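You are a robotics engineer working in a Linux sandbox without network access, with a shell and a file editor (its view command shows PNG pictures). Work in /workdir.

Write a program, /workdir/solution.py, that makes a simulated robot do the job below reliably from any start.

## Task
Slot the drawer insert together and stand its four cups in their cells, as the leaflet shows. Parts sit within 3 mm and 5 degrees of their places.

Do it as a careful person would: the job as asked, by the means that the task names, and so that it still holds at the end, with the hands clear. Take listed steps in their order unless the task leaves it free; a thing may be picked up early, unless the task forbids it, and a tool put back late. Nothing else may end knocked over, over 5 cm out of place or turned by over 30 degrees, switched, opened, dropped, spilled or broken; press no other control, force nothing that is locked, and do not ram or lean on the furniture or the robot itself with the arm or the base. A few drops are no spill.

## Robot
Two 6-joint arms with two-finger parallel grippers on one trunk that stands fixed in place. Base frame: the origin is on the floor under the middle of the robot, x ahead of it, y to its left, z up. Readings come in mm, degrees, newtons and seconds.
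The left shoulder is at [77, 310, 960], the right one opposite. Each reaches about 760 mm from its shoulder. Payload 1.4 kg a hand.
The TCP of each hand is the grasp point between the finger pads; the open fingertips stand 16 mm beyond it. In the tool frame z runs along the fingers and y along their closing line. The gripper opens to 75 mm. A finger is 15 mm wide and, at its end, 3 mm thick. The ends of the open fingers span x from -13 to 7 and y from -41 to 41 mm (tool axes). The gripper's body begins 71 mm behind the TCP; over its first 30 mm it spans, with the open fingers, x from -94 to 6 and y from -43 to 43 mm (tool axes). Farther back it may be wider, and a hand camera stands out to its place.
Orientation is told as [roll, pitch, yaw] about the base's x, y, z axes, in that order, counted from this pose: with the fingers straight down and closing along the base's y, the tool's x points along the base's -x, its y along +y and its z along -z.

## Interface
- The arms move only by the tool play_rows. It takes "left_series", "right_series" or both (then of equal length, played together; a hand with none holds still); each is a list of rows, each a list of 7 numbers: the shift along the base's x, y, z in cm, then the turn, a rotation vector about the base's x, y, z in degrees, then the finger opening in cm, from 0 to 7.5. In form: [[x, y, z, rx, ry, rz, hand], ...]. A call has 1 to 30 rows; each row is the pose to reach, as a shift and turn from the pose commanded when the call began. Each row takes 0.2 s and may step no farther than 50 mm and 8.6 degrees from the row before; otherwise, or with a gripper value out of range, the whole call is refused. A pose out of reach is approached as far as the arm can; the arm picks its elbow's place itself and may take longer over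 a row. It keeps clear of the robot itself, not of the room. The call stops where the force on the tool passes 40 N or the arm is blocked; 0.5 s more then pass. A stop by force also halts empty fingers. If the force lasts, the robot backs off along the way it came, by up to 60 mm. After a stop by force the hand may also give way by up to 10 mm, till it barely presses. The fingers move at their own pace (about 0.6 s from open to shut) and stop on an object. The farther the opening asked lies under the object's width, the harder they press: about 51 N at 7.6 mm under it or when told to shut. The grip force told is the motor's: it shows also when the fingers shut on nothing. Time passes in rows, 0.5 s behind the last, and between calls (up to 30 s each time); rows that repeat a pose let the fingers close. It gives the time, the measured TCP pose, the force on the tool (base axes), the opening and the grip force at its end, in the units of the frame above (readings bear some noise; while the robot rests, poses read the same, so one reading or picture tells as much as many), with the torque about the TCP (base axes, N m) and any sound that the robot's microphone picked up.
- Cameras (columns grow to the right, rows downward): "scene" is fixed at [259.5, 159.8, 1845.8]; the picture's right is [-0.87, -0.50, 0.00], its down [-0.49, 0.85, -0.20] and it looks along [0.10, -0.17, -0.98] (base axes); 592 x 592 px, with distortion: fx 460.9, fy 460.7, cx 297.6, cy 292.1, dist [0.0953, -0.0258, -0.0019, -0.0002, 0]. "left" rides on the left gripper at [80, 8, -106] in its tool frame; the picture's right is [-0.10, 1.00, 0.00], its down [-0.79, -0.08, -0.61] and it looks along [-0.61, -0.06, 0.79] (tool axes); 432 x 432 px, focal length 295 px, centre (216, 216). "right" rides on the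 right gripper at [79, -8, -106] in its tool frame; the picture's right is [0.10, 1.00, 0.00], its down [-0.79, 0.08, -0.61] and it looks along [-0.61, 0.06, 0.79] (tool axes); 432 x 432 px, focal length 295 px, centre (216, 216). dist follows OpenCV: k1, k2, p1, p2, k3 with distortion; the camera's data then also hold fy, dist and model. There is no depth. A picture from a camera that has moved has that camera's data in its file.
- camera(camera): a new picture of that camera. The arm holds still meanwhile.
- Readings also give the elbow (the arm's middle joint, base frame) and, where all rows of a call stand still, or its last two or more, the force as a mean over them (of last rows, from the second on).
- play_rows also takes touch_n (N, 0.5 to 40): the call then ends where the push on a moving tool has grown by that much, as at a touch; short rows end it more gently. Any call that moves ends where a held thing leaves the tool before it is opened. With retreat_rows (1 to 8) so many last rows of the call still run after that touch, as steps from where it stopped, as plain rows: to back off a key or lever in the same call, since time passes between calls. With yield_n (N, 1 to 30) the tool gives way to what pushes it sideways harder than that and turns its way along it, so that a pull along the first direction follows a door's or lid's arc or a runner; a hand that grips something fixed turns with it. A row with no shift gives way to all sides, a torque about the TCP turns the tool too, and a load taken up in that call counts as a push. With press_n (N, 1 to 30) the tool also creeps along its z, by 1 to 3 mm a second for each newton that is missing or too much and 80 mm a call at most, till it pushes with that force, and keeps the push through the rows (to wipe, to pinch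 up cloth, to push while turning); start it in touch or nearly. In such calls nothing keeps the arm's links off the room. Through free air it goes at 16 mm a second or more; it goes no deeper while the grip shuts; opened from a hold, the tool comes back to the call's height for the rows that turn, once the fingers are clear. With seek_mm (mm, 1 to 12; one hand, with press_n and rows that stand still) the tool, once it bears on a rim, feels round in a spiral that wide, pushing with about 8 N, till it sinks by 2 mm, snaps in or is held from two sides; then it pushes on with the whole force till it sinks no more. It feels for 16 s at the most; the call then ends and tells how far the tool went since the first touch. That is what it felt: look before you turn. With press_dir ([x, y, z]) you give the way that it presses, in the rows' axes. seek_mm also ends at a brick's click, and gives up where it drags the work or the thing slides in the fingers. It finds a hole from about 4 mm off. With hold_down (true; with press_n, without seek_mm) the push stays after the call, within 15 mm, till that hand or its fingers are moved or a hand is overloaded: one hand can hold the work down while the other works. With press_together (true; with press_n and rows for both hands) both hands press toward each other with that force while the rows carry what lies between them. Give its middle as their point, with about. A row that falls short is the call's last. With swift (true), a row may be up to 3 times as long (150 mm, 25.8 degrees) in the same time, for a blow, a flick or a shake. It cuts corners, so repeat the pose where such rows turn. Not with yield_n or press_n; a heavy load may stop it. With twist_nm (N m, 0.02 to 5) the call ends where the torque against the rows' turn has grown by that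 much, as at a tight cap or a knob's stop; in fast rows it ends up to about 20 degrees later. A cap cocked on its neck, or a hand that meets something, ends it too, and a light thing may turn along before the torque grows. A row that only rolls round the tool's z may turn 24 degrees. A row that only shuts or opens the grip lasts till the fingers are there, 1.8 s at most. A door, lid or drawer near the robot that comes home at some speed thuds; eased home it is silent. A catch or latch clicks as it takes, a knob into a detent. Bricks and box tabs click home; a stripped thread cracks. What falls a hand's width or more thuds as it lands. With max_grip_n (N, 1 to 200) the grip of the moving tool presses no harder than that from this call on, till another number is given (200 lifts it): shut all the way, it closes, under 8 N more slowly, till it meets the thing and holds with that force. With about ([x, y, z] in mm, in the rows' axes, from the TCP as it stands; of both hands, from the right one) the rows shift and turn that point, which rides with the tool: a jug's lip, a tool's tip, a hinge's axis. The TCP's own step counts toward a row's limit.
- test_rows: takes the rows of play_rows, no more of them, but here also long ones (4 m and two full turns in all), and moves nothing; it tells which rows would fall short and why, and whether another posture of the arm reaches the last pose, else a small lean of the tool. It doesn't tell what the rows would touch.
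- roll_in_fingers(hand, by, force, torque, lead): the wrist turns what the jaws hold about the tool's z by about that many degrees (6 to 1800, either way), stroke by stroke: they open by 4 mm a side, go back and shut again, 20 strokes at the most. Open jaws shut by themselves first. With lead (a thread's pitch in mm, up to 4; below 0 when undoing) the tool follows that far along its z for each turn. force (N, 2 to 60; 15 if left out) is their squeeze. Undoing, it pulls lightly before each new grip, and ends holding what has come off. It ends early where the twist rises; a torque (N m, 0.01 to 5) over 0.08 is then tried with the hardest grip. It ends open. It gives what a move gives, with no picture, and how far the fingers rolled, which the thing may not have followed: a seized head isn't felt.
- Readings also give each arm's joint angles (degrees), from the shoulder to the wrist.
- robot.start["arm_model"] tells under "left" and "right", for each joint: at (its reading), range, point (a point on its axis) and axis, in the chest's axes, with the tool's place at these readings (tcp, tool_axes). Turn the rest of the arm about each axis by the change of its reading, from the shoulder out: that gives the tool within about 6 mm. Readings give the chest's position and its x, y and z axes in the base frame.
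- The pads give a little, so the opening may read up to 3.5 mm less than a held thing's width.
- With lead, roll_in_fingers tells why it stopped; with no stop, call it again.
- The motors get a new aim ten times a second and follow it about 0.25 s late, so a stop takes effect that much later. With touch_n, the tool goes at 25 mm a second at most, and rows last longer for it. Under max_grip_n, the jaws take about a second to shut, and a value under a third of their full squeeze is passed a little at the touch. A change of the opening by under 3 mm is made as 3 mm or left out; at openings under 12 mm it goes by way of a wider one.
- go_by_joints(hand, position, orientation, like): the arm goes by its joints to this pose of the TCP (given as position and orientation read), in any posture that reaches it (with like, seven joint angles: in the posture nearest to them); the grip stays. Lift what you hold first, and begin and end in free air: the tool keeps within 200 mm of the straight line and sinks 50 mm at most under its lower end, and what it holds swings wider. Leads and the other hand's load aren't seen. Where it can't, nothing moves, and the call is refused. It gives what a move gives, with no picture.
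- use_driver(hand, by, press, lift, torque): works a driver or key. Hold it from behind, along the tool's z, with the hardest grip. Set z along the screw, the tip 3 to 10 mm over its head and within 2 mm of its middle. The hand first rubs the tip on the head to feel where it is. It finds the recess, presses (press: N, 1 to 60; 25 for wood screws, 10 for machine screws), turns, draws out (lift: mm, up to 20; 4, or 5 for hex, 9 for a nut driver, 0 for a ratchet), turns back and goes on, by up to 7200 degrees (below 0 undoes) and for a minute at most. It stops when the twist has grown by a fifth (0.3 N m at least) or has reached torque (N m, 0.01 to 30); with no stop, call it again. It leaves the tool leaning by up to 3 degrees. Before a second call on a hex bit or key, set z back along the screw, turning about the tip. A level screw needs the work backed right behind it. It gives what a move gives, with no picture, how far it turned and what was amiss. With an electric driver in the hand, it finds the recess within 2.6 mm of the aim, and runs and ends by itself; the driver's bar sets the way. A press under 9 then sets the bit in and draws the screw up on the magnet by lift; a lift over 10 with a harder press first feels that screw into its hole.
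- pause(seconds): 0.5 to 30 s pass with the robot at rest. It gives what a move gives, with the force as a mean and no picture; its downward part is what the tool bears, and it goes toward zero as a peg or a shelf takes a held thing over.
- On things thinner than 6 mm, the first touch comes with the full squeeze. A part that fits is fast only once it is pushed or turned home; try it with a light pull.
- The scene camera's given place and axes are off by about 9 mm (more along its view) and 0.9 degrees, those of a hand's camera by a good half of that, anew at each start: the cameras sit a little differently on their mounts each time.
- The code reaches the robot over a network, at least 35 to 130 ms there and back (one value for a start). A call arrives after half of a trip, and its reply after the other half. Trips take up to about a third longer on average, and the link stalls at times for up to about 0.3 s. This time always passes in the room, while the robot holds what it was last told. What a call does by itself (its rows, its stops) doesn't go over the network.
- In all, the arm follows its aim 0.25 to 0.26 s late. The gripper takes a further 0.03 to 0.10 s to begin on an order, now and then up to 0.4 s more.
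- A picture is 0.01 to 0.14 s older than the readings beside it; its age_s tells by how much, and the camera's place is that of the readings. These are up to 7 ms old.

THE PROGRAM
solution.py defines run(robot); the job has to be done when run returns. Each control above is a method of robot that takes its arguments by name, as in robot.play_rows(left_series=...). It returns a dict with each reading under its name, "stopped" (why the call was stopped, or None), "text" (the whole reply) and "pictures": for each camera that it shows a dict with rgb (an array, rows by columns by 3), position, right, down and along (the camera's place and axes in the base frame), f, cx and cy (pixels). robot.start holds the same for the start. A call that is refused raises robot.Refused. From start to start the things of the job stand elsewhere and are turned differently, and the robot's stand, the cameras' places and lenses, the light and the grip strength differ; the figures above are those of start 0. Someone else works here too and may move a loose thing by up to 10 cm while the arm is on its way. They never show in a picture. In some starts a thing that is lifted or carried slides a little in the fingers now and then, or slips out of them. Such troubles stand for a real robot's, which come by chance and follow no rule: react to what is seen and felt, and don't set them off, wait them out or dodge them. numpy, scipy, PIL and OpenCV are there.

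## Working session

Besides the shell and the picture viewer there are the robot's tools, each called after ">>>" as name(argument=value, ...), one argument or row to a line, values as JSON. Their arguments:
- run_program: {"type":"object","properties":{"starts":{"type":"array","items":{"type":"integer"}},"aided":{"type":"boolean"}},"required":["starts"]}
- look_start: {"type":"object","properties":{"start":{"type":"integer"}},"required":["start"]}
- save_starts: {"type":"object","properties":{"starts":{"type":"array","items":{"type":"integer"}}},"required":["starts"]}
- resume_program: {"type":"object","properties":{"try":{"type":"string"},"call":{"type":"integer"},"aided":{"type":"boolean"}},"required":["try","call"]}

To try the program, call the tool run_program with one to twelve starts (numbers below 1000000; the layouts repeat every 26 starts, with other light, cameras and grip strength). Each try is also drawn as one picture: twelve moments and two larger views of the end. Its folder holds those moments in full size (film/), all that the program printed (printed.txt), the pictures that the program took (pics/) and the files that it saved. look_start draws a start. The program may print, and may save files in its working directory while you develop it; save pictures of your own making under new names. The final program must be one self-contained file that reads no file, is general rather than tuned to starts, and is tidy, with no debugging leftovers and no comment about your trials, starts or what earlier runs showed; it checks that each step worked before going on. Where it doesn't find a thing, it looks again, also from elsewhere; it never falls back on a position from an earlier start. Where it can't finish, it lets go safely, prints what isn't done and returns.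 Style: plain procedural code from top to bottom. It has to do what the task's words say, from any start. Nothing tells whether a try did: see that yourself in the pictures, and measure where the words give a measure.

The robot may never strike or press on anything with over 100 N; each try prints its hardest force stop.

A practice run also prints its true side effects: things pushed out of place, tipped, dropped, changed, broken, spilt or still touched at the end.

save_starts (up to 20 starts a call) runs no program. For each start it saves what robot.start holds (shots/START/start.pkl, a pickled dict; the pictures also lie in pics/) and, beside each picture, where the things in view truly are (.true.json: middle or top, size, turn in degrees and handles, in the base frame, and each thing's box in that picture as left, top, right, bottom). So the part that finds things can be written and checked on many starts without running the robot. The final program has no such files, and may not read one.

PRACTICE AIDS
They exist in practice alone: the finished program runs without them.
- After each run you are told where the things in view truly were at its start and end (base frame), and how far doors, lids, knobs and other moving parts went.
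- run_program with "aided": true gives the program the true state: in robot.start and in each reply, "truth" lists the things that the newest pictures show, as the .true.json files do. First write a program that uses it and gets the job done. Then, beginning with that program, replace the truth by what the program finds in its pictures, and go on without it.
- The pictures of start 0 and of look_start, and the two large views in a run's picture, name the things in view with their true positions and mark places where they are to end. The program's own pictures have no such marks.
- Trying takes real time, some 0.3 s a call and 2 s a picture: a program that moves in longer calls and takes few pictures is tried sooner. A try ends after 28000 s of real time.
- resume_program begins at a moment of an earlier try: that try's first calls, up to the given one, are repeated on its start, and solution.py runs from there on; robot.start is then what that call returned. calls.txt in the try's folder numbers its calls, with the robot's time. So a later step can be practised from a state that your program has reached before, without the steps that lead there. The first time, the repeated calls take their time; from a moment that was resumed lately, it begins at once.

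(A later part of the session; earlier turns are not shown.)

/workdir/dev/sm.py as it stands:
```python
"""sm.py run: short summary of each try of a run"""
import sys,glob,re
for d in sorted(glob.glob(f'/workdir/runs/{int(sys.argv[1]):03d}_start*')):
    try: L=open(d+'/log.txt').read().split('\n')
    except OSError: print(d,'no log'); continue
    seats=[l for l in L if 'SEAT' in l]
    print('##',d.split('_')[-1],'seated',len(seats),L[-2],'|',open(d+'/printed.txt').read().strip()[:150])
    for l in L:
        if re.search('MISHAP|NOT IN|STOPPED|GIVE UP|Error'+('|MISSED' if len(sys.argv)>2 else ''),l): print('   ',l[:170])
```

>>> run_program(
  starts=[46,63,59,60,74],
)

```text
start 46: the program ran to its end; ended at 876 s after 605 calls; force stops 0; side effects: none; picture: runs/014_start46/film.png
truly, at the start (base frame, mm): insert frame middle [546.0, 110.0, 768.0], turned -86.0 degrees; short divider middle [525.0, 379.0, 765.0], turned 0.0 degrees; short divider middle [525.0, 311.0, 765.0], turned 0.0 degrees; long divider middle [525.0, 413.0, 765.0], turned 0.0 degrees; long divider middle [525.0, 345.0, 765.0], turned 0.0 degrees; long divider middle [525.0, 277.0, 765.0], turned 0.0 degrees; walnut rest bar middle [525.0, -60.0, 757.0], turned 0.0 degrees; teal insert cup middle [508.0, -128.0, 773.0], turned 22.0 degrees; white insert cup middle [672.0, -233.0, 773.0], turned -23.0 degrees; white insert cup middle [764.0, -72.0, 773.0], turned -24.0 degrees; teal insert cup middle [379.0, -264.0, 773.0], turned 45.0 degrees; brown mailer front wall middle [396.0, -500.0, 741.0], turned to 0.0 degrees (shut 90.0, open 0.0); brown mailer left front ear middle [397.0, -378.0, 741.0], turned to -0.0 degrees (shut 90.0, open 0.0); brown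 mailer right front ear middle [397.0, -623.0, 741.0], turned to -0.0 degrees (shut 90.0, open 0.0); brown mailer middle [490.0, -500.0, 741.0], turned -90.0 degrees; brown mailer left outer wall middle [490.0, -369.0, 741.0], turned to 0.0 degrees (shut 90.0, open 0.0)
truly, at the end (base frame, mm): insert frame middle [523.0, 105.0, 768.0], turned -90.0 degrees; short divider middle [538.0, 105.0, 771.0], turned -90.0 degrees; short divider middle [601.0, 104.0, 771.0], turned -90.0 degrees; long divider middle [523.0, 165.0, 771.0], turned 0.0 degrees; long divider middle [523.0, 105.0, 771.0], turned 0.0 degrees; long divider middle [522.0, 44.0, 771.0], turned 0.0 degrees; walnut rest bar middle [452.0, 105.0, 789.0], turned 89.0 degrees; teal insert cup middle [568.0, 14.0, 779.0], turned -1.0 degrees; white insert cup middle [632.0, 73.0, 779.0], turned 0.0 degrees; white insert cup middle [570.0, 133.0, 779.0], turned -90.0 degrees; teal insert cup middle [636.0, 193.0, 779.0], turned 90.0 degrees; brown mailer front wall middle [396.0, -500.0, 741.0], turned to 0.0 degrees (shut 90.0, open 0.0); brown mailer left front ear middle [397.0, -378.0, 741.0], turned to -0.0 degrees (shut 90.0, open 0.0); brown mailer right front ear middle [397.0, -623.0, 741.0], turned to -0.0 degrees (shut 90.0, open 0.0); brown mailer middle [490.0, -500.0, 741.0], turned -90.0 degrees; brown mailer left outer wall middle [490.0, -369.0, 741.0], turned to 0.0 degrees (shut 90.0, open 0.0)
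truly, parts that move: brown mailer front wall turns from 90 (shut) to 0 (open) degrees: 0 at the start, 0 to 0 on the way, 0 at the end; brown mailer left front ear turns from 90 (shut) to 0 (open) degrees: -0 at the start, -0 to -0 on the way, -0 at the end; brown mailer right front ear turns from 90 (shut) to 0 (open) degrees: -0 at the start, -0 to -0 on the way, -0 at the end; brown mailer left outer wall turns from 90 (shut) to 0 (open) degrees: 0 at the start, 0 to 0 on the way, 0 at the end; brown mailer left inner wall turns from 90 (shut) to 0 (open) degrees: 0 at the start, 0 to 0 on the way, 0 at the end; brown mailer left wall top turns from 90 (shut) to 0 (open) degrees: 0 at the start, 0 to 0 on the way, 0 at the end; brown mailer left back ear turns from 90 (shut) to 0 (open) degrees: 0 at the start, 0 to 0 on the way, 0 at the end; brown mailer left lid wing turns from 90 (shut) to 0 (open) degrees: 0 at the start, 0 to 0 on the way, 0 at the end
All dividers, the bar and the cups are in their places.

start 63: the program ran to its end; ended at 913 s after 595 calls; force stops 0; side effects: none; picture: runs/014_start63/film.png
truly, at the start (base frame, mm): insert frame middle [539.0, -50.0, 768.0], turned 87.0 degrees; short divider middle [525.0, 229.0, 765.0], turned 0.0 degrees; short divider middle [525.0, 161.0, 765.0], turned 0.0 degrees; long divider middle [525.0, 263.0, 765.0], turned 0.0 degrees; long divider middle [525.0, 195.0, 765.0], turned 0.0 degrees; long divider middle [525.0, 127.0, 765.0], turned 0.0 degrees; walnut rest bar middle [525.0, -210.0, 757.0], turned 0.0 degrees; teal insert cup middle [385.0, -343.0, 773.0], turned -105.0 degrees; white insert cup middle [362.0, -242.0, 773.0], turned -4.0 degrees;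 white insert cup middle [766.0, -288.0, 773.0], turned 163.0 degrees; teal insert cup middle [582.0, -298.0, 773.0], turned -94.0 degrees; brown mailer left inner wall middle [490.0, -448.0, 741.0], turned to 0.0 degrees (shut 90.0, open 0.0); brown mailer left wall top middle [490.0, -483.0, 741.0], turned to 0.0 degrees (shut 90.0, open 0.0); brown mailer left outer wall middle [490.0, -519.0, 741.0], turned to 0.0 degrees (shut 90.0, open 0.0)
truly, at the end (base frame, mm): insert frame middle [517.0, -42.0, 768.0], turned 90.0 degrees; short divider middle [501.0, -42.0, 771.0], turned -90.0 degrees; short divider middle [438.0, -41.0, 771.0], turned -90.0 degrees; long divider middle [516.0, -102.0, 771.0], turned 180.0 degrees; long divider middle [516.0, -42.0, 771.0], turned 180.0 degrees; long divider middle [517.0, 19.0, 771.0], turned 180.0 degrees; walnut rest bar middle [586.0, -42.0, 789.0], turned 89.0 degrees; teal insert cup middle [469.0, 50.0, 779.0], turned 0.0 degrees; white insert cup middle [471.0, -72.0, 779.0], turned 0.0 degrees; white insert cup middle [406.0, -11.0, 779.0], turned -90.0 degrees; teal insert cup middle [406.0, -132.0, 779.0], turned -90.0 degrees; brown mailer left front ear middle [397.0, -528.0, 741.0], turned to -0.0 degrees (shut 90.0, open 0.0); brown mailer left inner wall middle [490.0, -448.0, 741.0], turned to 0.0 degrees (shut 90.0, open 0.0); brown mailer left wall top middle [490.0, -483.0, 741.0], turned to 0.0 degrees (shut 90.0, open 0.0); brown mailer left outer wall middle [490.0, -519.0, 741.0], turned to 0.0 degrees (shut 90.0, open 0.0); brown mailer front wall middle [396.0, -650.0, 741.0], turned to 0.0 degrees (shut 90.0, open 0.0)
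truly, parts that move: brown mailer left inner wall turns from 90 (shut) to 0 (open) degrees: 0 at the start, 0 to 0 on the way, 0 at the end; brown mailer left wall top turns from 90 (shut) to 0 (open) degrees: 0 at the start, 0 to 0 on the way, 0 at the end; brown mailer left outer wall turns from 90 (shut) to 0 (open) degrees: 0 at the start, 0 to 0 on the way, 0 at the end; brown mailer left front ear turns from 90 (shut) to 0 (open) degrees: -0 at the start, -0 to -0 on the way, -0 at the end; brown mailer left back ear turns from 90 (shut) to 0 (open) degrees: 0 at the start, 0 to 0 on the way, 0 at the end; brown mailer front wall turns from 90 (shut) to 0 (open) degrees: 0 at the start, 0 to 0 on the way, 0 at the end; brown mailer left lid wing turns from 90 (shut) to 0 (open) degrees: 0 at the start, 0 to 0 on the way, 0 at the end
All dividers, the bar and the cups are in their places.

start 59: the program ran to its end; ended at 814 s after 551 calls; force stops 0; side effects: none; picture: runs/014_start59/film.png
truly, at the start (base frame, mm): insert frame middle [537.0, 116.0, 768.0], turned -87.0 degrees; short divider middle [525.0, 379.0, 765.0], turned 0.0 degrees; short divider middle [525.0, 311.0, 765.0], turned 0.0 degrees; long divider middle [525.0, 413.0, 765.0], turned 0.0 degrees; long divider middle [525.0, 345.0, 765.0], turned 0.0 degrees; long divider middle [525.0, 277.0, 765.0], turned 0.0 degrees; walnut rest bar middle [525.0, -60.0, 757.0], turned 0.0 degrees; teal insert cup middle [607.0, -146.0, 773.0], turned 89.0 degrees; white insert cup middle [436.0, -113.0, 773.0], turned -169.0 degrees; white insert cup middle [774.0, -145.0, 773.0], turned -102.0 degrees; teal insert cup middle [370.0, -259.0, 773.0], turned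 176.0 degrees; brown mailer left inner wall middle [490.0, -298.0, 741.0], turned to 0.0 degrees (shut 90.0, open 0.0); brown mailer left front ear middle [397.0, -378.0, 741.0], turned to -0.0 degrees (shut 90.0, open 0.0); brown mailer left wall top middle [490.0, -333.0, 741.0], turned to 0.0 degrees (shut 90.0, open 0.0); brown mailer left outer wall middle [490.0, -369.0, 741.0], turned to 0.0 degrees (shut 90.0, open 0.0); brown mailer left back ear middle [583.0, -378.0, 741.0], turned to 0.0 degrees (shut 90.0, open 0.0)
truly, at the end (base frame, mm): insert frame middle [513.0, 107.0, 768.0], turned -90.0 degrees; short divider middle [528.0, 107.0, 771.0], turned -90.0 degrees; short divider middle [591.0, 107.0, 771.0], turned -90.0 degrees; long divider middle [513.0, 168.0, 771.0], turned 0.0 degrees; long divider middle [513.0, 107.0, 771.0], turned 0.0 degrees; long divider middle [512.0, 46.0, 771.0], turned 0.0 degrees; walnut rest bar middle [443.0, 107.0, 789.0], turned 90.0 degrees; teal insert cup middle [562.0, 17.0, 779.0], turned 90.0 degrees; white insert cup middle [622.0, 77.0, 779.0], turned -90.0 degrees; white insert cup middle [559.0, 137.0, 779.0], turned -90.0 degrees; teal insert cup middle [625.0, 197.0, 779.0], turned -90.0 degrees; brown mailer front wall middle [396.0, -500.0, 741.0], turned to 0.0 degrees (shut 90.0, open 0.0); brown mailer left front ear middle [397.0, -378.0, 741.0], turned to -0.0 degrees (shut 90.0, open 0.0); brown mailer right front ear middle [397.0, -623.0, 741.0], turned to -0.0 degrees (shut 90.0, open 0.0); brown mailer middle [490.0, -500.0, 741.0], turned -90.0 degrees; brown mailer left outer wall middle [490.0, -369.0, 741.0], turned to 0.0 degrees (shut 90.0, open 0.0)
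truly, parts that move: brown mailer left inner wall turns from 90 (shut) to 0 (open) degrees: 0 at the start, 0 to 0 on the way, 0 at the end; brown mailer left front ear turns from 90 (shut) to 0 (open) degrees: -0 at the start, -0 to -0 on the way, -0 at the end; brown mailer left wall top turns from 90 (shut) to 0 (open) degrees: 0 at the start, 0 to 0 on the way, 0 at the end; brown mailer left outer wall turns from 90 (shut) to 0 (open) degrees: 0 at the start, 0 to 0 on the way, 0 at the end; brown mailer left back ear turns from 90 (shut) to 0 (open) degrees: 0 at the start, 0 to 0 on the way, 0 at the end; brown mailer front wall turns from 90 (shut) to 0 (open) degrees: 0 at the start, 0 to 0 on the way, 0 at the end; brown mailer right front ear turns from 90 (shut) to 0 (open) degrees: -0 at the start, -0 to -0 on the way, -0 at the end; brown mailer left lid wing turns from 90 (shut) to 0 (open) degrees: 0 at the start, 0 to 0 on the way, 0 at the end
All dividers, the bar and the cups are in their places.

start 60: the program ran to its end; ended at 272 s after 182 calls; force stops 0; side effects: none; picture: runs/014_start60/film.png
truly, at the start (base frame, mm): insert frame middle [510.0, 4.0, 768.0], turned -89.0 degrees; short divider middle [525.0, 279.0, 765.0], turned 0.0 degrees; short divider middle [525.0, 211.0, 765.0], turned 0.0 degrees; long divider middle [525.0, 313.0, 765.0], turned 0.0 degrees; long divider middle [525.0, 245.0, 765.0], turned 0.0 degrees; long divider middle [525.0, 177.0, 765.0], turned 0.0 degrees; walnut rest bar middle [525.0, -160.0, 757.0], turned 0.0 degrees; teal insert cup middle [782.0, -263.0, 773.0], turned 73.0 degrees; white insert cup middle [388.0, -226.0, 773.0], turned 58.0 degrees; white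 insert cup middle [614.0, -325.0, 773.0], turned 93.0 degrees; teal insert cup middle [507.0, -224.0, 773.0], turned -108.0 degrees; brown mailer left front ear middle [397.0, -478.0, 741.0], turned to -0.0 degrees (shut 90.0, open 0.0); brown mailer front wall middle [396.0, -600.0, 741.0], turned to 0.0 degrees (shut 90.0, open 0.0); brown mailer left outer wall middle [490.0, -469.0, 741.0], turned to 0.0 degrees (shut 90.0, open 0.0); brown mailer left wall top middle [490.0, -433.0, 741.0], turned to 0.0 degrees (shut 90.0, open 0.0); brown mailer left inner wall middle [490.0, -398.0, 741.0], turned to 0.0 degrees (shut 90.0, open 0.0)
truly, at the end (base frame, mm): insert frame middle [434.0, 11.0, 768.0], turned -89.0 degrees; short divider middle [449.0, 11.0, 771.0], turned -89.0 degrees; short divider middle [512.0, 12.0, 771.0], turned -89.0 degrees; long divider middle [525.0, 313.0, 765.0], turned 0.0 degrees; long divider middle [526.0, 245.0, 765.0], turned 0.0 degrees; long divider middle [435.0, -50.0, 771.0], turned 1.0 degrees; walnut rest bar middle [525.0, -160.0, 757.0], turned 0.0 degrees; teal insert cup middle [782.0, -263.0, 773.0], turned 73.0 degrees; white insert cup middle [388.0, -226.0, 773.0], turned 58.0 degrees; white insert cup middle [614.0, -325.0, 773.0], turned 93.0 degrees; teal insert cup middle [507.0, -224.0, 773.0], turned -108.0 degrees; brown mailer left front ear middle [397.0, -478.0, 741.0], turned to -0.0 degrees (shut 90.0, open 0.0); brown mailer front wall middle [396.0, -600.0, 741.0], turned to 0.0 degrees (shut 90.0, open 0.0); brown mailer left wall top middle [490.0, -433.0, 741.0], turned to 0.0 degrees (shut 90.0, open 0.0); brown mailer left outer wall middle [490.0, -469.0, 741.0], turned to 0.0 degrees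 (shut 90.0, open 0.0); brown mailer left inner wall middle [490.0, -398.0, 741.0], turned to 0.0 degrees (shut 90.0, open 0.0)
truly, parts that move: brown mailer left front ear turns from 90 (shut) to 0 (open) degrees: -0 at the start, -0 to -0 on the way, -0 at the end; brown mailer front wall turns from 90 (shut) to 0 (open) degrees: 0 at the start, 0 to 0 on the way, 0 at the end; brown mailer left outer wall turns from 90 (shut) to 0 (open) degrees: 0 at the start, 0 to 0 on the way, 0 at the end; brown mailer left wall top turns from 90 (shut) to 0 (open) degrees: 0 at the start, 0 to 0 on the way, 0 at the end; brown mailer left inner wall turns from 90 (shut) to 0 (open) degrees: 0 at the start, 0 to 0 on the way, 0 at the end; brown mailer left back ear turns from 90 (shut) to 0 (open) degrees: 0 at the start, 0 to 0 on the way, 0 at the end
n run
    if persist(shift_frame, WORK_X) and all(persist(fit_board, name) for name in BOARDS):
                                        ~~~^^^^^^^^^^^^^^^^^^^^^^^^^^^^^^^^^^^^^^^^^^^^^
  File "solution.py", line 1611, in <genexpr>
    if persist(shift_frame, WORK_X) and all(persist(fit_board, name) for name in BOARDS):
                                            ~~~~~~~^^^^^^^^^^^^^^^^^
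  File "solution.py", line 1593, in persist
    if "slipped" in str(mishap): park(); snap("scene"); raise SystemError  #DEV
                                                        ^^^^^^^^^^^^^^^^^
SystemError

start 74: the program ran to its end; ended at 895 s after 572 calls; force stops 0; side effects: none; picture: runs/014_start74/film.png
truly, at the start (base frame, mm): insert frame middle [507.0, -39.0, 768.0], turned -85.0 degrees; short divider middle [525.0, 229.0, 765.0], turned 0.0 degrees; short divider middle [525.0, 161.0, 765.0], turned 0.0 degrees; long divider middle [525.0, 263.0, 765.0], turned 0.0 degrees; long divider middle [525.0, 195.0, 765.0], turned 0.0 degrees; long divider middle [525.0, 127.0, 765.0], turned 0.0 degrees; walnut rest bar middle [525.0, -210.0, 757.0], turned 0.0 degrees; teal insert cup middle [371.0, -436.0, 773.0], turned -35.0 degrees; white insert cup middle [420.0, -332.0, 773.0], turned -72.0 degrees; white insert cup middle [533.0, -375.0, 773.0], turned -155.0 degrees; teal insert cup middle [780.0, -234.0, 773.0], turned -22.0 degrees; brown mailer left front ear middle [397.0, -528.0, 741.0], turned to -0.0 degrees (shut 90.0, open 0.0); brown mailer front wall middle [396.0, -650.0, 741.0], turned to 0.0 degrees (shut 90.0, open 0.0); brown mailer left wall top middle [490.0, -483.0, 741.0], turned to 0.0 degrees (shut 90.0, open 0.0); brown mailer left outer wall middle [490.0, -519.0, 741.0], turned to 0.0 degrees (shut 90.0, open 0.0); brown mailer left inner wall middle [490.0, -448.0, 741.0], turned to 0.0 degrees (shut 90.0, open 0.0)
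truly, at the end (base frame, mm): insert frame middle [488.0, -42.0, 768.0], turned -89.0 degrees; short divider middle [503.0, -41.0, 771.0], turned -89.0 degrees; short divider middle [566.0, -40.0, 771.0], turned -89.0 degrees; long divider middle [487.0, 19.0, 771.0], turned 1.0 degrees; long divider middle [488.0, -42.0, 771.0], turned 1.0 degrees; long divider middle [490.0, -102.0, 771.0], turned 1.0 degrees; walnut rest bar middle [419.0, -43.0, 789.0], turned 91.0 degrees; teal insert cup middle [596.0, 51.0, 779.0], turned -89.0 degrees; white insert cup middle [598.0, -70.0, 779.0], turned -88.0 degrees; white insert cup middle [534.0, -11.0, 779.0], turned -179.0 degrees; teal insert cup middle [538.0, -131.0, 779.0], turned 1.0 degrees; brown mailer left front ear middle [397.0, -528.0, 741.0], turned to -0.0 degrees (shut 90.0, open 0.0); brown mailer left inner wall middle [490.0, -448.0, 741.0], turned to 0.0 degrees (shut 90.0, open 0.0); brown mailer left wall top middle [490.0, -483.0, 741.0], turned to 0.0 degrees (shut 90.0, open 0.0); brown mailer left outer wall middle [490.0, -519.0, 741.0], turned to 0.0 degrees (shut 90.0, open 0.0); brown mailer front wall middle [396.0, -650.0, 741.0], turned to 0.0 degrees (shut 90.0, open 0.0)
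truly, parts that move: brown mailer left front ear turns from 90 (shut) to 0 (open) degrees: -0 at the start, -0 to -0 on the way, -0 at the end; brown mailer front wall turns from 90 (shut) to 0 (open) degrees: 0 at the start, 0 to 0 on the way, 0 at the end; brown mailer left wall top turns from 90 (shut) to 0 (open) degrees: 0 at the start, 0 to 0 on the way, 0 at the end; brown mailer left outer wall turns from 90 (shut) to 0 (open) degrees: 0 at the start, 0 to 0 on the way, 0 at the end; brown mailer left inner wall turns from 90 (shut) to 0 (open) degrees: 0 at the start, 0 to 0 on the way, 0 at the end; brown mailer left back ear turns from 90 (shut) to 0 (open) degrees: 0 at the start, 0 to 0 on the way, 0 at the end; brown mailer left lid wing turns from 90 (shut) to 0 (open) degrees: 0 at the start, 0 to 0 on the way, 0 at the end
All dividers, the bar and the cups are in their places.
```

```bash
cd /workdir && ls && ls src dev && wc -l src/*.py && python3 dev/sm.py 14 | head -80
```

```text
dev
mont.py
pics
runs
shots
solution.py
src
start0
summ.py
dev:
V26.pkl
a1.py
a2.py
a3.py
base.py
build.py
creep.py
e1.py
e2.py
ed.py
fr.py
kin.py
lg.py
lib.py
lint.py
m1.py
m2.py
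m3.py
mt.py
pk.py
replay.py
sm.py
t1.py
t2.py
t3.py
t4.py
t5.py
t6.py
v1.py
views.py
vis0.py
x1.py
x2.py
x3.py
x4.py
x_lean.py

src:
a_geom.py
b_shapes.py
c_state.py
d_vision.py
e_motion.py
f_find.py
g_hand.py
h_job.py
z_dev.py
  131 src/a_geom.py
  139 src/b_shapes.py
  188 src/c_state.py
  286 src/d_vision.py
  233 src/e_motion.py
  168 src/f_find.py
  196 src/g_hand.py
  282 src/h_job.py
   36 src/z_dev.py
 1659 total
## start46 seated 10 cpu 89 | All dividers, the bar and the cups are in their places.
## start59 seated 10 cpu 79 | All dividers, the bar and the cups are in their places.
## start60 seated 3 cpu 21 | n run
    if persist(shift_frame, WORK_X) and all(persist(fit_board, name) for name in BOARDS):
                                        ~~~^^^^^^^^^^^
    [179 263s] STOPPED stopped in row 6 (left hand): the held thing left the tool; the commanded pose is now the measured one []
    [179 263s] MISHAP the long 2 slipped out of the left hand
        if "slipped" in str(mishap): park(); snap("scene"); raise SystemError  #DEV
    SystemError
## start63 seated 10 cpu 84 | All dividers, the bar and the cups are in their places.
    [453 671s] MISHAP the teal cup 2 is not where it was
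## start74 seated 10 cpu 99 | All dividers, the bar and the cups are in their places.
    [308 440s] MISHAP the teal cup 1 has moved
    [322 471s] STOPPED None ['left hand out of reach, approached as far as the arm can: row 2 (row 2: the arm would meet the other arm; short by 10.0 mm and 2.0 degrees)']
```

```bash
cd /workdir && cat src/a_geom.py src/b_shapes.py src/c_state.py
```

```text
"""Slot the drawer insert together and stand its four cups in their cells.

One Kalman filter holds the true poses of both arms, the cameras and all parts. It is fed by
fitting the parts' edges to the pictures. While one hand works, the other one watches.
Lengths are in mm, angles in degrees, poses are 4 x 4 matrices in the base frame.
"""
from itertools import product

import cv2
import numpy as np
from numpy.linalg import inv, norm
from scipy.ndimage import maximum_filter1d
from scipy.spatial.transform import Rotation

HANDS = ("left", "right")
SIDE = {"left": 1, "right": -1}
OTHER = {"left": "right", "right": "left"}


class Mishap(Exception):
    """A step went wrong and has to be begun again."""


# ---------------------------------------------------------------- geometry

def turn(vector):
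    return cv2.Rodrigues(np.radians(np.asarray(vector, float)))[0]


def turn_vector(R):
    return Rotation.from_matrix(R).as_rotvec(degrees=True)


def pose(p=(0, 0, 0), r=(0, 0, 0)):
    T = np.eye(4)
    T[:3, 3] = p
    T[:3, :3] = r if np.ndim(r) == 2 else turn(r)
    return T


def carry(T, points):
    return np.asarray(points, float) @ T[:3, :3].T + T[:3, 3]


def difference(A, B):
    """Shift and turn that lead from A to B, in A's axes."""
    D = inv(A) @ B
    return np.r_[D[:3, 3], turn_vector(D[:3, :3])]


def between(A, B, share):
    d = difference(A, B) * share
    return A @ pose(d[:3], d[3:])


def raised(T, height):
    return pose([0, 0, height]) @ T


def heading(T):
    return np.degrees(np.arctan2(T[1, 0], T[0, 0]))


def wrap(angle, period=360):
    return (angle + period / 2) % period - period / 2


def tool_pose(p, yaw, lean):
    """Fingers down, leaning forward by lean, with forward turned by yaw from the base's x."""
    return pose(p, turn([0, 0, yaw]) @ turn([0, 180 - lean, 0]))


def corners(box):
    return np.array([[x, y, z] for x in box[:2] for y in box[2:4] for z in box[4:]], float)


# ---------------------------------------------------------------- arm kinematics

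AXES = np.array([[0, 0, 1], [0, 1, 0], [0, 1, 0], [0, 1, 0], [-1, 0, 0], [0, 0, 1]], float)
LINKS = np.array([[20, 0, 0], [0, 0, 264], [-60, 0, 245], [0, 0, 74], [0, 0, 0], [44, 0, 166.3]])
UPPER_ARM, FOREARM, ELBOW_ZERO = 264.0, 252.24, 13.76
JOINT_LOW = np.array([-120, -80, 24, -84, -82, -113])
JOINT_HIGH = np.array([120, 112, 168, 85, 82, 113])


def shoulder_axis(hand):
    return np.array([60.0, 300 * SIDE[hand], 960])


def chain(hand, q):
    """Joint axes, a point on each, and the tool's pose."""
    R, p, axes, points = np.eye(3), shoulder_axis(hand), [], []
    for axis, link, angle in zip(AXES, LINKS, q):
        axes.append(R @ axis)
        points.append(p)
        R = R @ turn(axis * angle)
        p = p + R @ link
    return np.array(axes), np.array(points), pose(p, R)


def solve_joints(hand, T):
    """Joint angles for a tool pose, and the distance from the shoulder to the wrist."""
    x, z = T[:3, 0], T[:3, 2]
    wrist = carry(T, -LINKS[5]) - shoulder_axis(hand)
    swing = np.arctan2(wrist[1], wrist[0])
    out = np.array([np.cos(swing), np.sin(swing), 0])
    across = np.array([-out[1], out[0], 0])
    link = np.array([z @ out, z[2]])
    link /= norm(link)
    end = np.array([norm(wrist[:2]) - LINKS[0, 0], wrist[2]]) - LINKS[3, 2] * link
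    bend = np.arccos(np.clip((end @ end - UPPER_ARM ** 2 - FOREARM ** 2) / (2 * UPPER_ARM * FOREARM), -1, 1))
    lift = np.arctan2(*end) - np.arctan2(FOREARM * np.sin(bend), UPPER_ARM + FOREARM * np.cos(bend))
    hinge = np.cross(across, z)
    q = np.degrees([swing, lift, bend, np.arctan2(*link) % (2 * np.pi) - lift - bend,
                    np.arcsin(z @ across), np.arctan2(np.cross(hinge, x) @ z, hinge @ x)])
    return q + [0, 0, ELBOW_ZERO, -ELBOW_ZERO, 0, 0], norm(end)


def point_jacobian(hand, q, point=(0, 0, 0)):
    """Shift of a point on the tool, and the tool's turn, for one degree of each joint."""
    axes, points, T = chain(hand, q)
    return np.vstack([np.radians(np.cross(axes, carry(T, point) - points)).T, axes.T])


def wrist_load(hand, q):
    """Torque of the hand's weight about each joint (N m), for the three wrist joints only."""
    axes, points, T = chain(hand, q)
    torque = (np.cross(carry(T, [-35, 0, -100]) - points, [0, 0, -0.009]) * axes).sum(1)
    return torque * [0, 0, 0, 1, 1, 1]


# ---------------------------------------------------------------- shapes

TABLE_Z, TABLE_EDGE = 740.0, 320.0
FRAME_X, FRAME_Y, FRAME_H, WALL, SHELL, FLOOR = 150, 130, 56, 12, 7, 6   # half sizes, then thicknesses
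LONG_GROOVES, SHORT_GROOVES, BAR_X = (-60.5, 0, 60.5), (78, 15), -69.5
CUP_RIM, CUP_FOOT, CUP_H = 25.9, 24.4, 66   # half widths and height
RIM_ROUND, FOOT_ROUND, CUP_ROUND = 1.35, 2, 4.8
BIRCH, CHERRY, WALNUT, TABLE_TOP = (240, 205, 145), (225, 145, 95), (130, 95, 80), (125, 98, 84)
CUP_COLOURS = {"white": (235, 230, 222), "teal": (50, 135, 135)}
RACK = {"long 1": -68, "short 1": -34, "long 2": 0, "short 2": 34, "long 3": 68}   # places across the rack
CUPS = ("teal cup 1", "teal cup 2", "white cup 1", "white cup 2")


def inside(boxes, points):
    p = points[:, None]
    return ((p > boxes[:, 0::2]) & (p < boxes[:, 1::2])).all(2).any(1)


def cut_up(a, b, step):
    """Middles and half spans of the pieces of a straight edge."""
    a, b = np.asarray(a, float), np.asarray(b, float)
    n = max(1, round(norm(b - a) / step))
    return [(a + (b - a) * (k + 0.5) / n, (b - a) * 0.4 / n) for k in range(n)]


def box_edges(boxes, step):
    """Pieces of all true edges of a union of boxes."""
    pieces = []
    for axis in range(3):
        order = [axis, (axis + 1) % 3, (axis + 2) % 3]
        back = np.argsort(order)
        cuts = np.unique(boxes[:, 2 * axis:2 * axis + 2])
        middles = (cuts[1:] + cuts[:-1]) / 2
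        for u, v in sorted({(b[2 * order[1] + i], b[2 * order[2] + j]) for b in boxes for i in (0, 1) for j in (0, 1)}):
            filled = np.array([inside(boxes, np.c_[middles, middles * 0 + u + du, middles * 0 + v + dv][:, back])
                               for du in (-0.05, 0.05) for dv in (-0.05, 0.05)]).T
            ends = [0, *(np.flatnonzero((filled[1:] != filled[:-1]).any(1)) + 1), len(middles)]
            for i, j in zip(ends, ends[1:]):
                if filled[i].sum() % 2:
                    pieces += cut_up(np.array([cuts[i], u, v])[back], np.array([cuts[j], u, v])[back], step)
    return pieces


def make_shape(boxes, colour, pieces=(), dark=(), bulges=None):
    """Boxes hide what lies behind them; pieces of edges are looked for; dark boxes lie in shade.

    A rounded edge is given by its axis and its bulge, which leads from there to the middle of its surface.
    """
    pieces = np.array(pieces, float).reshape(-1, 2, 3)
    boxes = np.array(boxes, float).reshape(-1, 6)
    return {"boxes": boxes, "size": boxes[:, 1::2].max(0, initial=0), "colour": np.log(colour),
            "middles": pieces[:, 0], "spans": pieces[:, 1], "dark": np.array(dark, float).reshape(-1, 6),
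            "bulges": np.zeros((len(pieces), 3)) if bulges is None else np.array(bulges, float)}


def spaced(half, slots, width):
    """The stretches of -half .. half that the slots leave standing."""
    ends = [-half, *[s + k * width / 2 for s in sorted(slots) for k in (-1, 1)], half]
    return list(zip(ends[::2], ends[1::2]))


def frame_shape(facing):
    """The frame with its FRONT towards the robot (facing 1) or away from it (-1)."""
    boxes, dark = [[-FRAME_X, FRAME_X, -FRAME_Y, FRAME_Y, 0, FLOOR]], []
    short_grooves = [facing * x for x in SHORT_GROOVES]
    for s in (1, -1):
        end, end_shell = (sorted([s * FRAME_X, s * (FRAME_X - t)]) for t in (WALL, SHELL))
        side, side_shell = (sorted([s * FRAME_Y, s * (FRAME_Y - t)]) for t in (WALL, SHELL))
        boxes += [[*end_shell, -FRAME_Y, FRAME_Y, 0, FRAME_H], [-FRAME_X, FRAME_X, *side_shell, 0, FRAME_H]]
        boxes += [[*end, *part, 0, FRAME_H] for part in spaced(FRAME_Y, LONG_GROOVES, 6.6)]
        boxes += [[*part, *side, 0, FRAME_H] for part in spaced(FRAME_X, short_grooves, 6.6)]
        dark += [[end[0] + 0.1, end[1] - 0.1, y - 3.4, y + 3.4, 0, FRAME_H - 0.1] for y in LONG_GROOVES]
        dark += [[x - 3.4, x + 3.4, side[0] + 0.1, side[1] - 0.1, 0, FRAME_H - 0.1] for x in short_grooves]
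    pieces = [(p, d) for p, d in box_edges(np.array(boxes, float), 14) if p[2] > 1 and norm(d) > 3.2]
    return make_shape(boxes, CHERRY, pieces, dark)


def board_shape(half, height, colour, top_slots, top_depth, bottom_slots, bottom_depth):
    """A slotted board along x, standing on z = 0."""
    boxes = [[-half, half, -3, 3, bottom_depth, height - top_depth]]
    boxes += [[*part, -3, 3, bottom_depth, height] for part in spaced(half, top_slots, 7)]
    boxes += [[*part, -3, 3, 0, height - top_depth] for part in spaced(half, bottom_slots, 7)]
    return make_shape(boxes, colour, box_edges(np.array(boxes, float), 11))


def holder_shape():
    boxes = [[x - 12, x + 12, *y, 0, 12] for x in (-90, 90) for y in spaced(14, [0], 7)]
    return make_shape(boxes, BIRCH, box_edges(np.array(boxes, float), 11))


def rack_shape():
    return make_shape([[x - 12, x + 12, *y, 0, 12] for x in (-90, 90) for y in spaced(82, RACK.values(), 7)], BIRCH)


def cup_shape(colour):
    """A square, slightly tapered cup, all of whose edges are rounded."""
    flat, foot, wall, mouth = CUP_RIM - CUP_ROUND, CUP_FOOT - CUP_ROUND, CUP_FOOT - 0.3, CUP_RIM - 2 * RIM_ROUND
    span, top = CUP_FOOT - 0.6 * CUP_ROUND, CUP_H - RIM_ROUND
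    boxes, pieces, bulges = [[-span, span, -span, span, 0, 2]], [], []
    for s in (1, -1):
        body, rim = sorted([s * wall, s * (wall - 1)]), sorted([s * CUP_RIM, s * mouth])
        boxes += [[*body, -span, span, FOOT_ROUND, top - 5], [-span, span, *body, FOOT_ROUND, top - 5],
                  [*rim, -flat, flat, top - 5, top - 0.1], [-flat, flat, *rim, top - 5, top - 0.1]]
    rim = cut_up([CUP_RIM - RIM_ROUND, -flat, top], [CUP_RIM - RIM_ROUND, flat, top], 7)
    edges = [(rim, [1, 0, 1], RIM_ROUND), (rim, [-1, 0, 1], RIM_ROUND),
             (cut_up([CUP_FOOT - FOOT_ROUND, -foot, FOOT_ROUND], [CUP_FOOT - FOOT_ROUND, foot, FOOT_ROUND], 8), [1, 0, -1], FOOT_ROUND),
             (cut_up([foot, foot, 0], [flat, flat, CUP_H], 8)[1:-1], [1, 1, 0], CUP_ROUND)]
    for R in (turn([0, 0, yaw]) for yaw in (0, 90, 180, 270)):
        for line, way, radius in edges:
            pieces += [(R @ middle, R @ half) for middle, half in line]
            bulges += [R @ way * radius / norm(way)] * len(line)
    return make_shape(boxes, CUP_COLOURS[colour], pieces, [[-mouth - 0.1, mouth + 0.1] * 2 + [0, top]], bulges)


def part_shape(name):
    kind = name.split()[0]
    if kind == "short":
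        return board_shape(122, 50, BIRCH, LONG_GROOVES, 25, [], 0)
    if kind == "long":
        return board_shape(142, 50, BIRCH, [BAR_X], 11, SHORT_GROOVES, 25)
    if kind == "bar":
        return board_shape(117, 34, WALNUT, [], 0, LONG_GROOVES, 11)
    return cup_shape(kind)


# Outlines of an open finger in the tool's axes, and rough solids of a finger and the gripper.
FINGER_LINES = [[(6.3, 39.1, 17.3), (9.7, 42.6, -17.4), (13.4, 53.9, -54.3)], [(4.7, 37.5, 18.6), (12, 37.5, -55.2)],
                [(-11.4, 37.5, 9.6), (-44, 37.5, -38.9)]]
FINGER = np.array([[5, 0, 17], [6, 2, 17], [-7, 0, 17], [-7, 2, 17], [13.5, 16.5, -55], [13, 0, -64], [14, 19, -66],
                   [-60, 0, -62], [-60, 19, -62]], float)
GRIPPER_BODY = corners([-94, 10, -48, 48, -110, -66])


def fingers_shape():
    pieces = [piece for line in FINGER_LINES for s in (1, -1) for a, b in zip(line, line[1:])
              for piece in cut_up(np.multiply(a, [1, s, 1]), np.multiply(b, [1, s, 1]), 5)]
    return make_shape([], (60, 60, 60), pieces)


# ---------------------------------------------------------------- the filter

now = {}      # the robot, its last readings, and the filter's mean "x" and covariance "P"
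things = {}   # name -> parent, pose in the parent's frame, place in the filter, shape
arms = {}     # hand -> joint readings, commanded pose, opening, friction bands, place in the filter

PLAY = np.array([0.25, 0.1, 0.1, 0.15, 0.2, 0.2])   # slack between each motor and its link


def add_unknowns(mean, sigma):
    n, k = len(now["x"]), len(mean)
    now["x"] = np.r_[now["x"], mean]
    now["P"] = np.pad(now["P"], (0, k))
    now["P"][n:, n:] = np.diag(np.square(sigma))
    return np.arange(n, n + k)


def declare(name, shape=None):
    things[name] = {"slot": add_unknowns(np.zeros(6), np.zeros(6)), "shape": shape, "parent": None,
                    "pose": np.eye(4), "known": False}


def put(name, parent, T, sigma):
    """Place a thing anew, at pose T in its parent's frame and with that uncertainty."""
    things[name].update(parent=parent, pose=T, known=True)
    slot = things[name]["slot"]
    now["x"][slot] = now["P"][slot] = now["P"][:, slot] = 0
    loosen(name, sigma)


def known(name):
    return name is None or things[name]["known"] and known(things[name]["parent"])


def with_load(name):
    """A thing, and the parts that stand in it."""
    return [name] + [part for part, thing in things.items() if thing["parent"] == name and thing["known"]]


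def size_of(name):
    """Half length, half width and height."""
    return things[name]["shape"]["size"]


def loosen(name, sigma):
    slot = things[name]["slot"]
    now["P"][slot, slot] += np.square(sigma)


def allow_slide(name, shift, angle, guess=0):
    """A held part may have shifted between the pads and swung about them, by about the guessed angle."""
    thing = things[name]
    pads = (inv(where(name)) @ where(thing["parent"]))[:3, 3]
    swing = np.r_[np.radians(np.cross(pads, [0, 1, 0])), 0, 1, 0]
    now["x"][thing["slot"]] += guess * swing
    now["P"][np.ix_(thing["slot"], thing["slot"])] += np.outer(swing, swing) * angle ** 2
    loosen(name, [shift, 0.05, shift, 0.1, 0, 0.1])


def true_joints(hand, q, x):
    offset, slack, give = x[arms[hand]["slot"]].reshape(3, 6)
    return q + offset + slack + give * wrist_load(hand, q)


def true_tool(hand, q, x):
    mount, tool = (x[things[name]["slot"]] for name in (hand + " mount", hand))
    centre = pose(shoulder_axis(hand))
    return (centre @ pose(mount[:3], mount[3:]) @ inv(centre) @ chain(hand, true_joints(hand, q, x))[2]
            @ pose(tool[:3], tool[3:]))


def where(name, x=None):
    """The true pose of a thing, as far as it is known."""
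    x = now["x"] if x is None else x
    if name is None:
        return np.eye(4)
    if name in HANDS:
        return true_tool(name, arms[name]["q"], x)
    thing = things[name]
    d = x[thing["slot"]]
    return where(thing["parent"], x) @ thing["pose"] @ pose(d[:3], d[3:])


def unknowns_of(name):
    if name is None:
        return []
    if name in HANDS:
        return [*things[name]["slot"], *things[name + " mount"]["slot"], *arms[name]["slot"]]
    return [*things[name]["slot"], *unknowns_of(things[name]["parent"])]


def sensitivity(name, seen_from):
    """How a thing's pose, as seen from another one, changes with each unknown."""
    x = now["x"]
    H = np.zeros((6, len(x)))
    back = inv(where(name)) @ where(seen_from)
    for i in set(unknowns_of(name)) ^ set(unknowns_of(seen_from)):
        y = x.copy()
        y[i] += 0.01
        D = back @ inv(where(seen_from, y)) @ where(name, y)
        H[:, i] = np.r_[D[:3, 3], np.degrees([D[2, 1], D[0, 2], D[1, 0]])] / 0.01
    return H


def joints_for(hand, T):
    """The joint readings at which the tool truly is at T, and the arm's stretch there."""
    aim = T
    for _ in range(4):
        q, stretch = solve_joints(hand, aim)
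        aim = chain(hand, q)[2] @ inv(true_tool(hand, q, now["x"])) @ T
    return q, stretch


def read_pose(reply, hand):
    R = Rotation.from_euler("xyz", reply[hand + "_orientation"], degrees=True).as_matrix()
    return pose(reply[hand + "_position"], R @ np.diag([-1.0, 1, -1]))


def read_joints(reply, hand):
    """Joint angles, made finer with the help of the position reading."""
    told = np.delete(reply[hand + "_joint angles"], 2)
    s = SIDE[hand]
    q = told * [-s, 1, 1, 1, s, -s] - [0, 0, 0, 0, 90 * s, 0]
    J = point_jacobian(hand, q)[:3]
    miss = reply[hand + "_position"] - chain(hand, q)[2][:3, 3]
    return q + J.T @ np.linalg.solve(J @ J.T + 9 * np.eye(3), miss)


def take_readings(reply):
    """Follow the arms; the more one has moved, the less sure its true pose is."""
    now["reply"] = {**now["reply"], **reply}
    for hand in HANDS:
        arm = arms[hand]
        q = read_joints(now["reply"], hand)
        step = q - arm["q"]
        arm.update(q=q, gap=now["reply"][hand + "_finger_gap"])
        slack = arm["slot"][6:12]
        kept = np.exp(-np.maximum(np.abs(step) - 0.04, 0) / (2 * PLAY))
        now["x"][slack] = kept * now["x"][slack] - (1 - kept) * np.sign(step) * PLAY * [0.8, 0, 0, 0, 0.5, 0.3]
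        now["P"][slack] *= kept[:, None]
        now["P"][:, slack] *= kept
        now["P"][slack, slack] += (1 - kept ** 2) * (0.8 * PLAY) ** 2
        tool = things[hand]["slot"]
        kept = np.exp(-norm(step) / 60)
        now["x"][tool] *= kept
        now["P"][tool] *= kept
        now["P"][:, tool] *= kept
        loosen(hand, np.sqrt(1 - kept ** 2) * np.array([1.2, 1.2, 1.2, 0.35, 0.35, 0.35]))


def camera_pose(picture):
    u, _, v = np.linalg.svd(np.array([picture["right"], picture["down"], picture["along"]]).T)
    return pose(picture["position"], u @ v)


def begin(robot):
    start = robot.start
    things.clear()
    arms.clear()
    now.update(robot=robot, reply=dict(start), x=np.zeros(0), P=np.zeros((0, 0)), random=np.random.default_rng(0),
               done={})
    for hand in HANDS:
        slot = add_unknowns([0] * 12 + [0, 0, 0, 1, 1, 1], [1.2, 1.2, 1.5, 2.2, 1.8, 2.2, *PLAY, 0, 0, 0, 0.8, 1, 1.5])
        arms[hand] = {"slot": slot, "q": read_joints(start, hand), "command": read_pose(start, hand),
                      "gap": start[hand + "_finger_gap"], "opening": 75.0, "band": FRICTION.copy(), "holds": None,
                      "adrift": False}
        for name in (hand + " mount", hand, hand + " camera"):
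            declare(name)
        declare(hand + " fingers", fingers_shape())
        put(hand + " mount", None, np.eye(4), [4, 4, 4, 0.5, 0.5, 0.5])
        put(hand, None, np.eye(4), [1.2, 1.2, 1.2, 0.35, 0.35, 0.35])
        put(hand + " camera", hand, inv(read_pose(start, hand)) @ camera_pose(start["pictures"][hand]),
            [3.5, 3.5, 7, 0.45, 0.5, 0.45])
        put(hand + " fingers", hand, np.eye(4), np.zeros(6))
    declare("scene camera")
    put("scene camera", None, camera_pose(start["pictures"]["scene"]), [6, 6, 13, 0.7, 0.7, 0.7])
    declare("table", make_shape([TABLE_EDGE, 1100, -1500, 700, -30, 0], TABLE_TOP))
    put("table", None, pose([0, 0, TABLE_Z]), np.zeros(6))
    declare("frame", frame_shape(1))
    declare("rack", rack_shape())
    declare("holder", holder_shape())
    for name in (*RACK, "bar", *CUPS):
        declare(name, part_shape(name))
    for name, y in RACK.items():
        put(name, "rack", pose([0, y, 0]), [2, 0.5, 0.1, 1, 0.05, 0.2])
    put("bar", "holder", np.eye(4), [2, 0.5, 0.1, 1, 0.05, 0.2])
```

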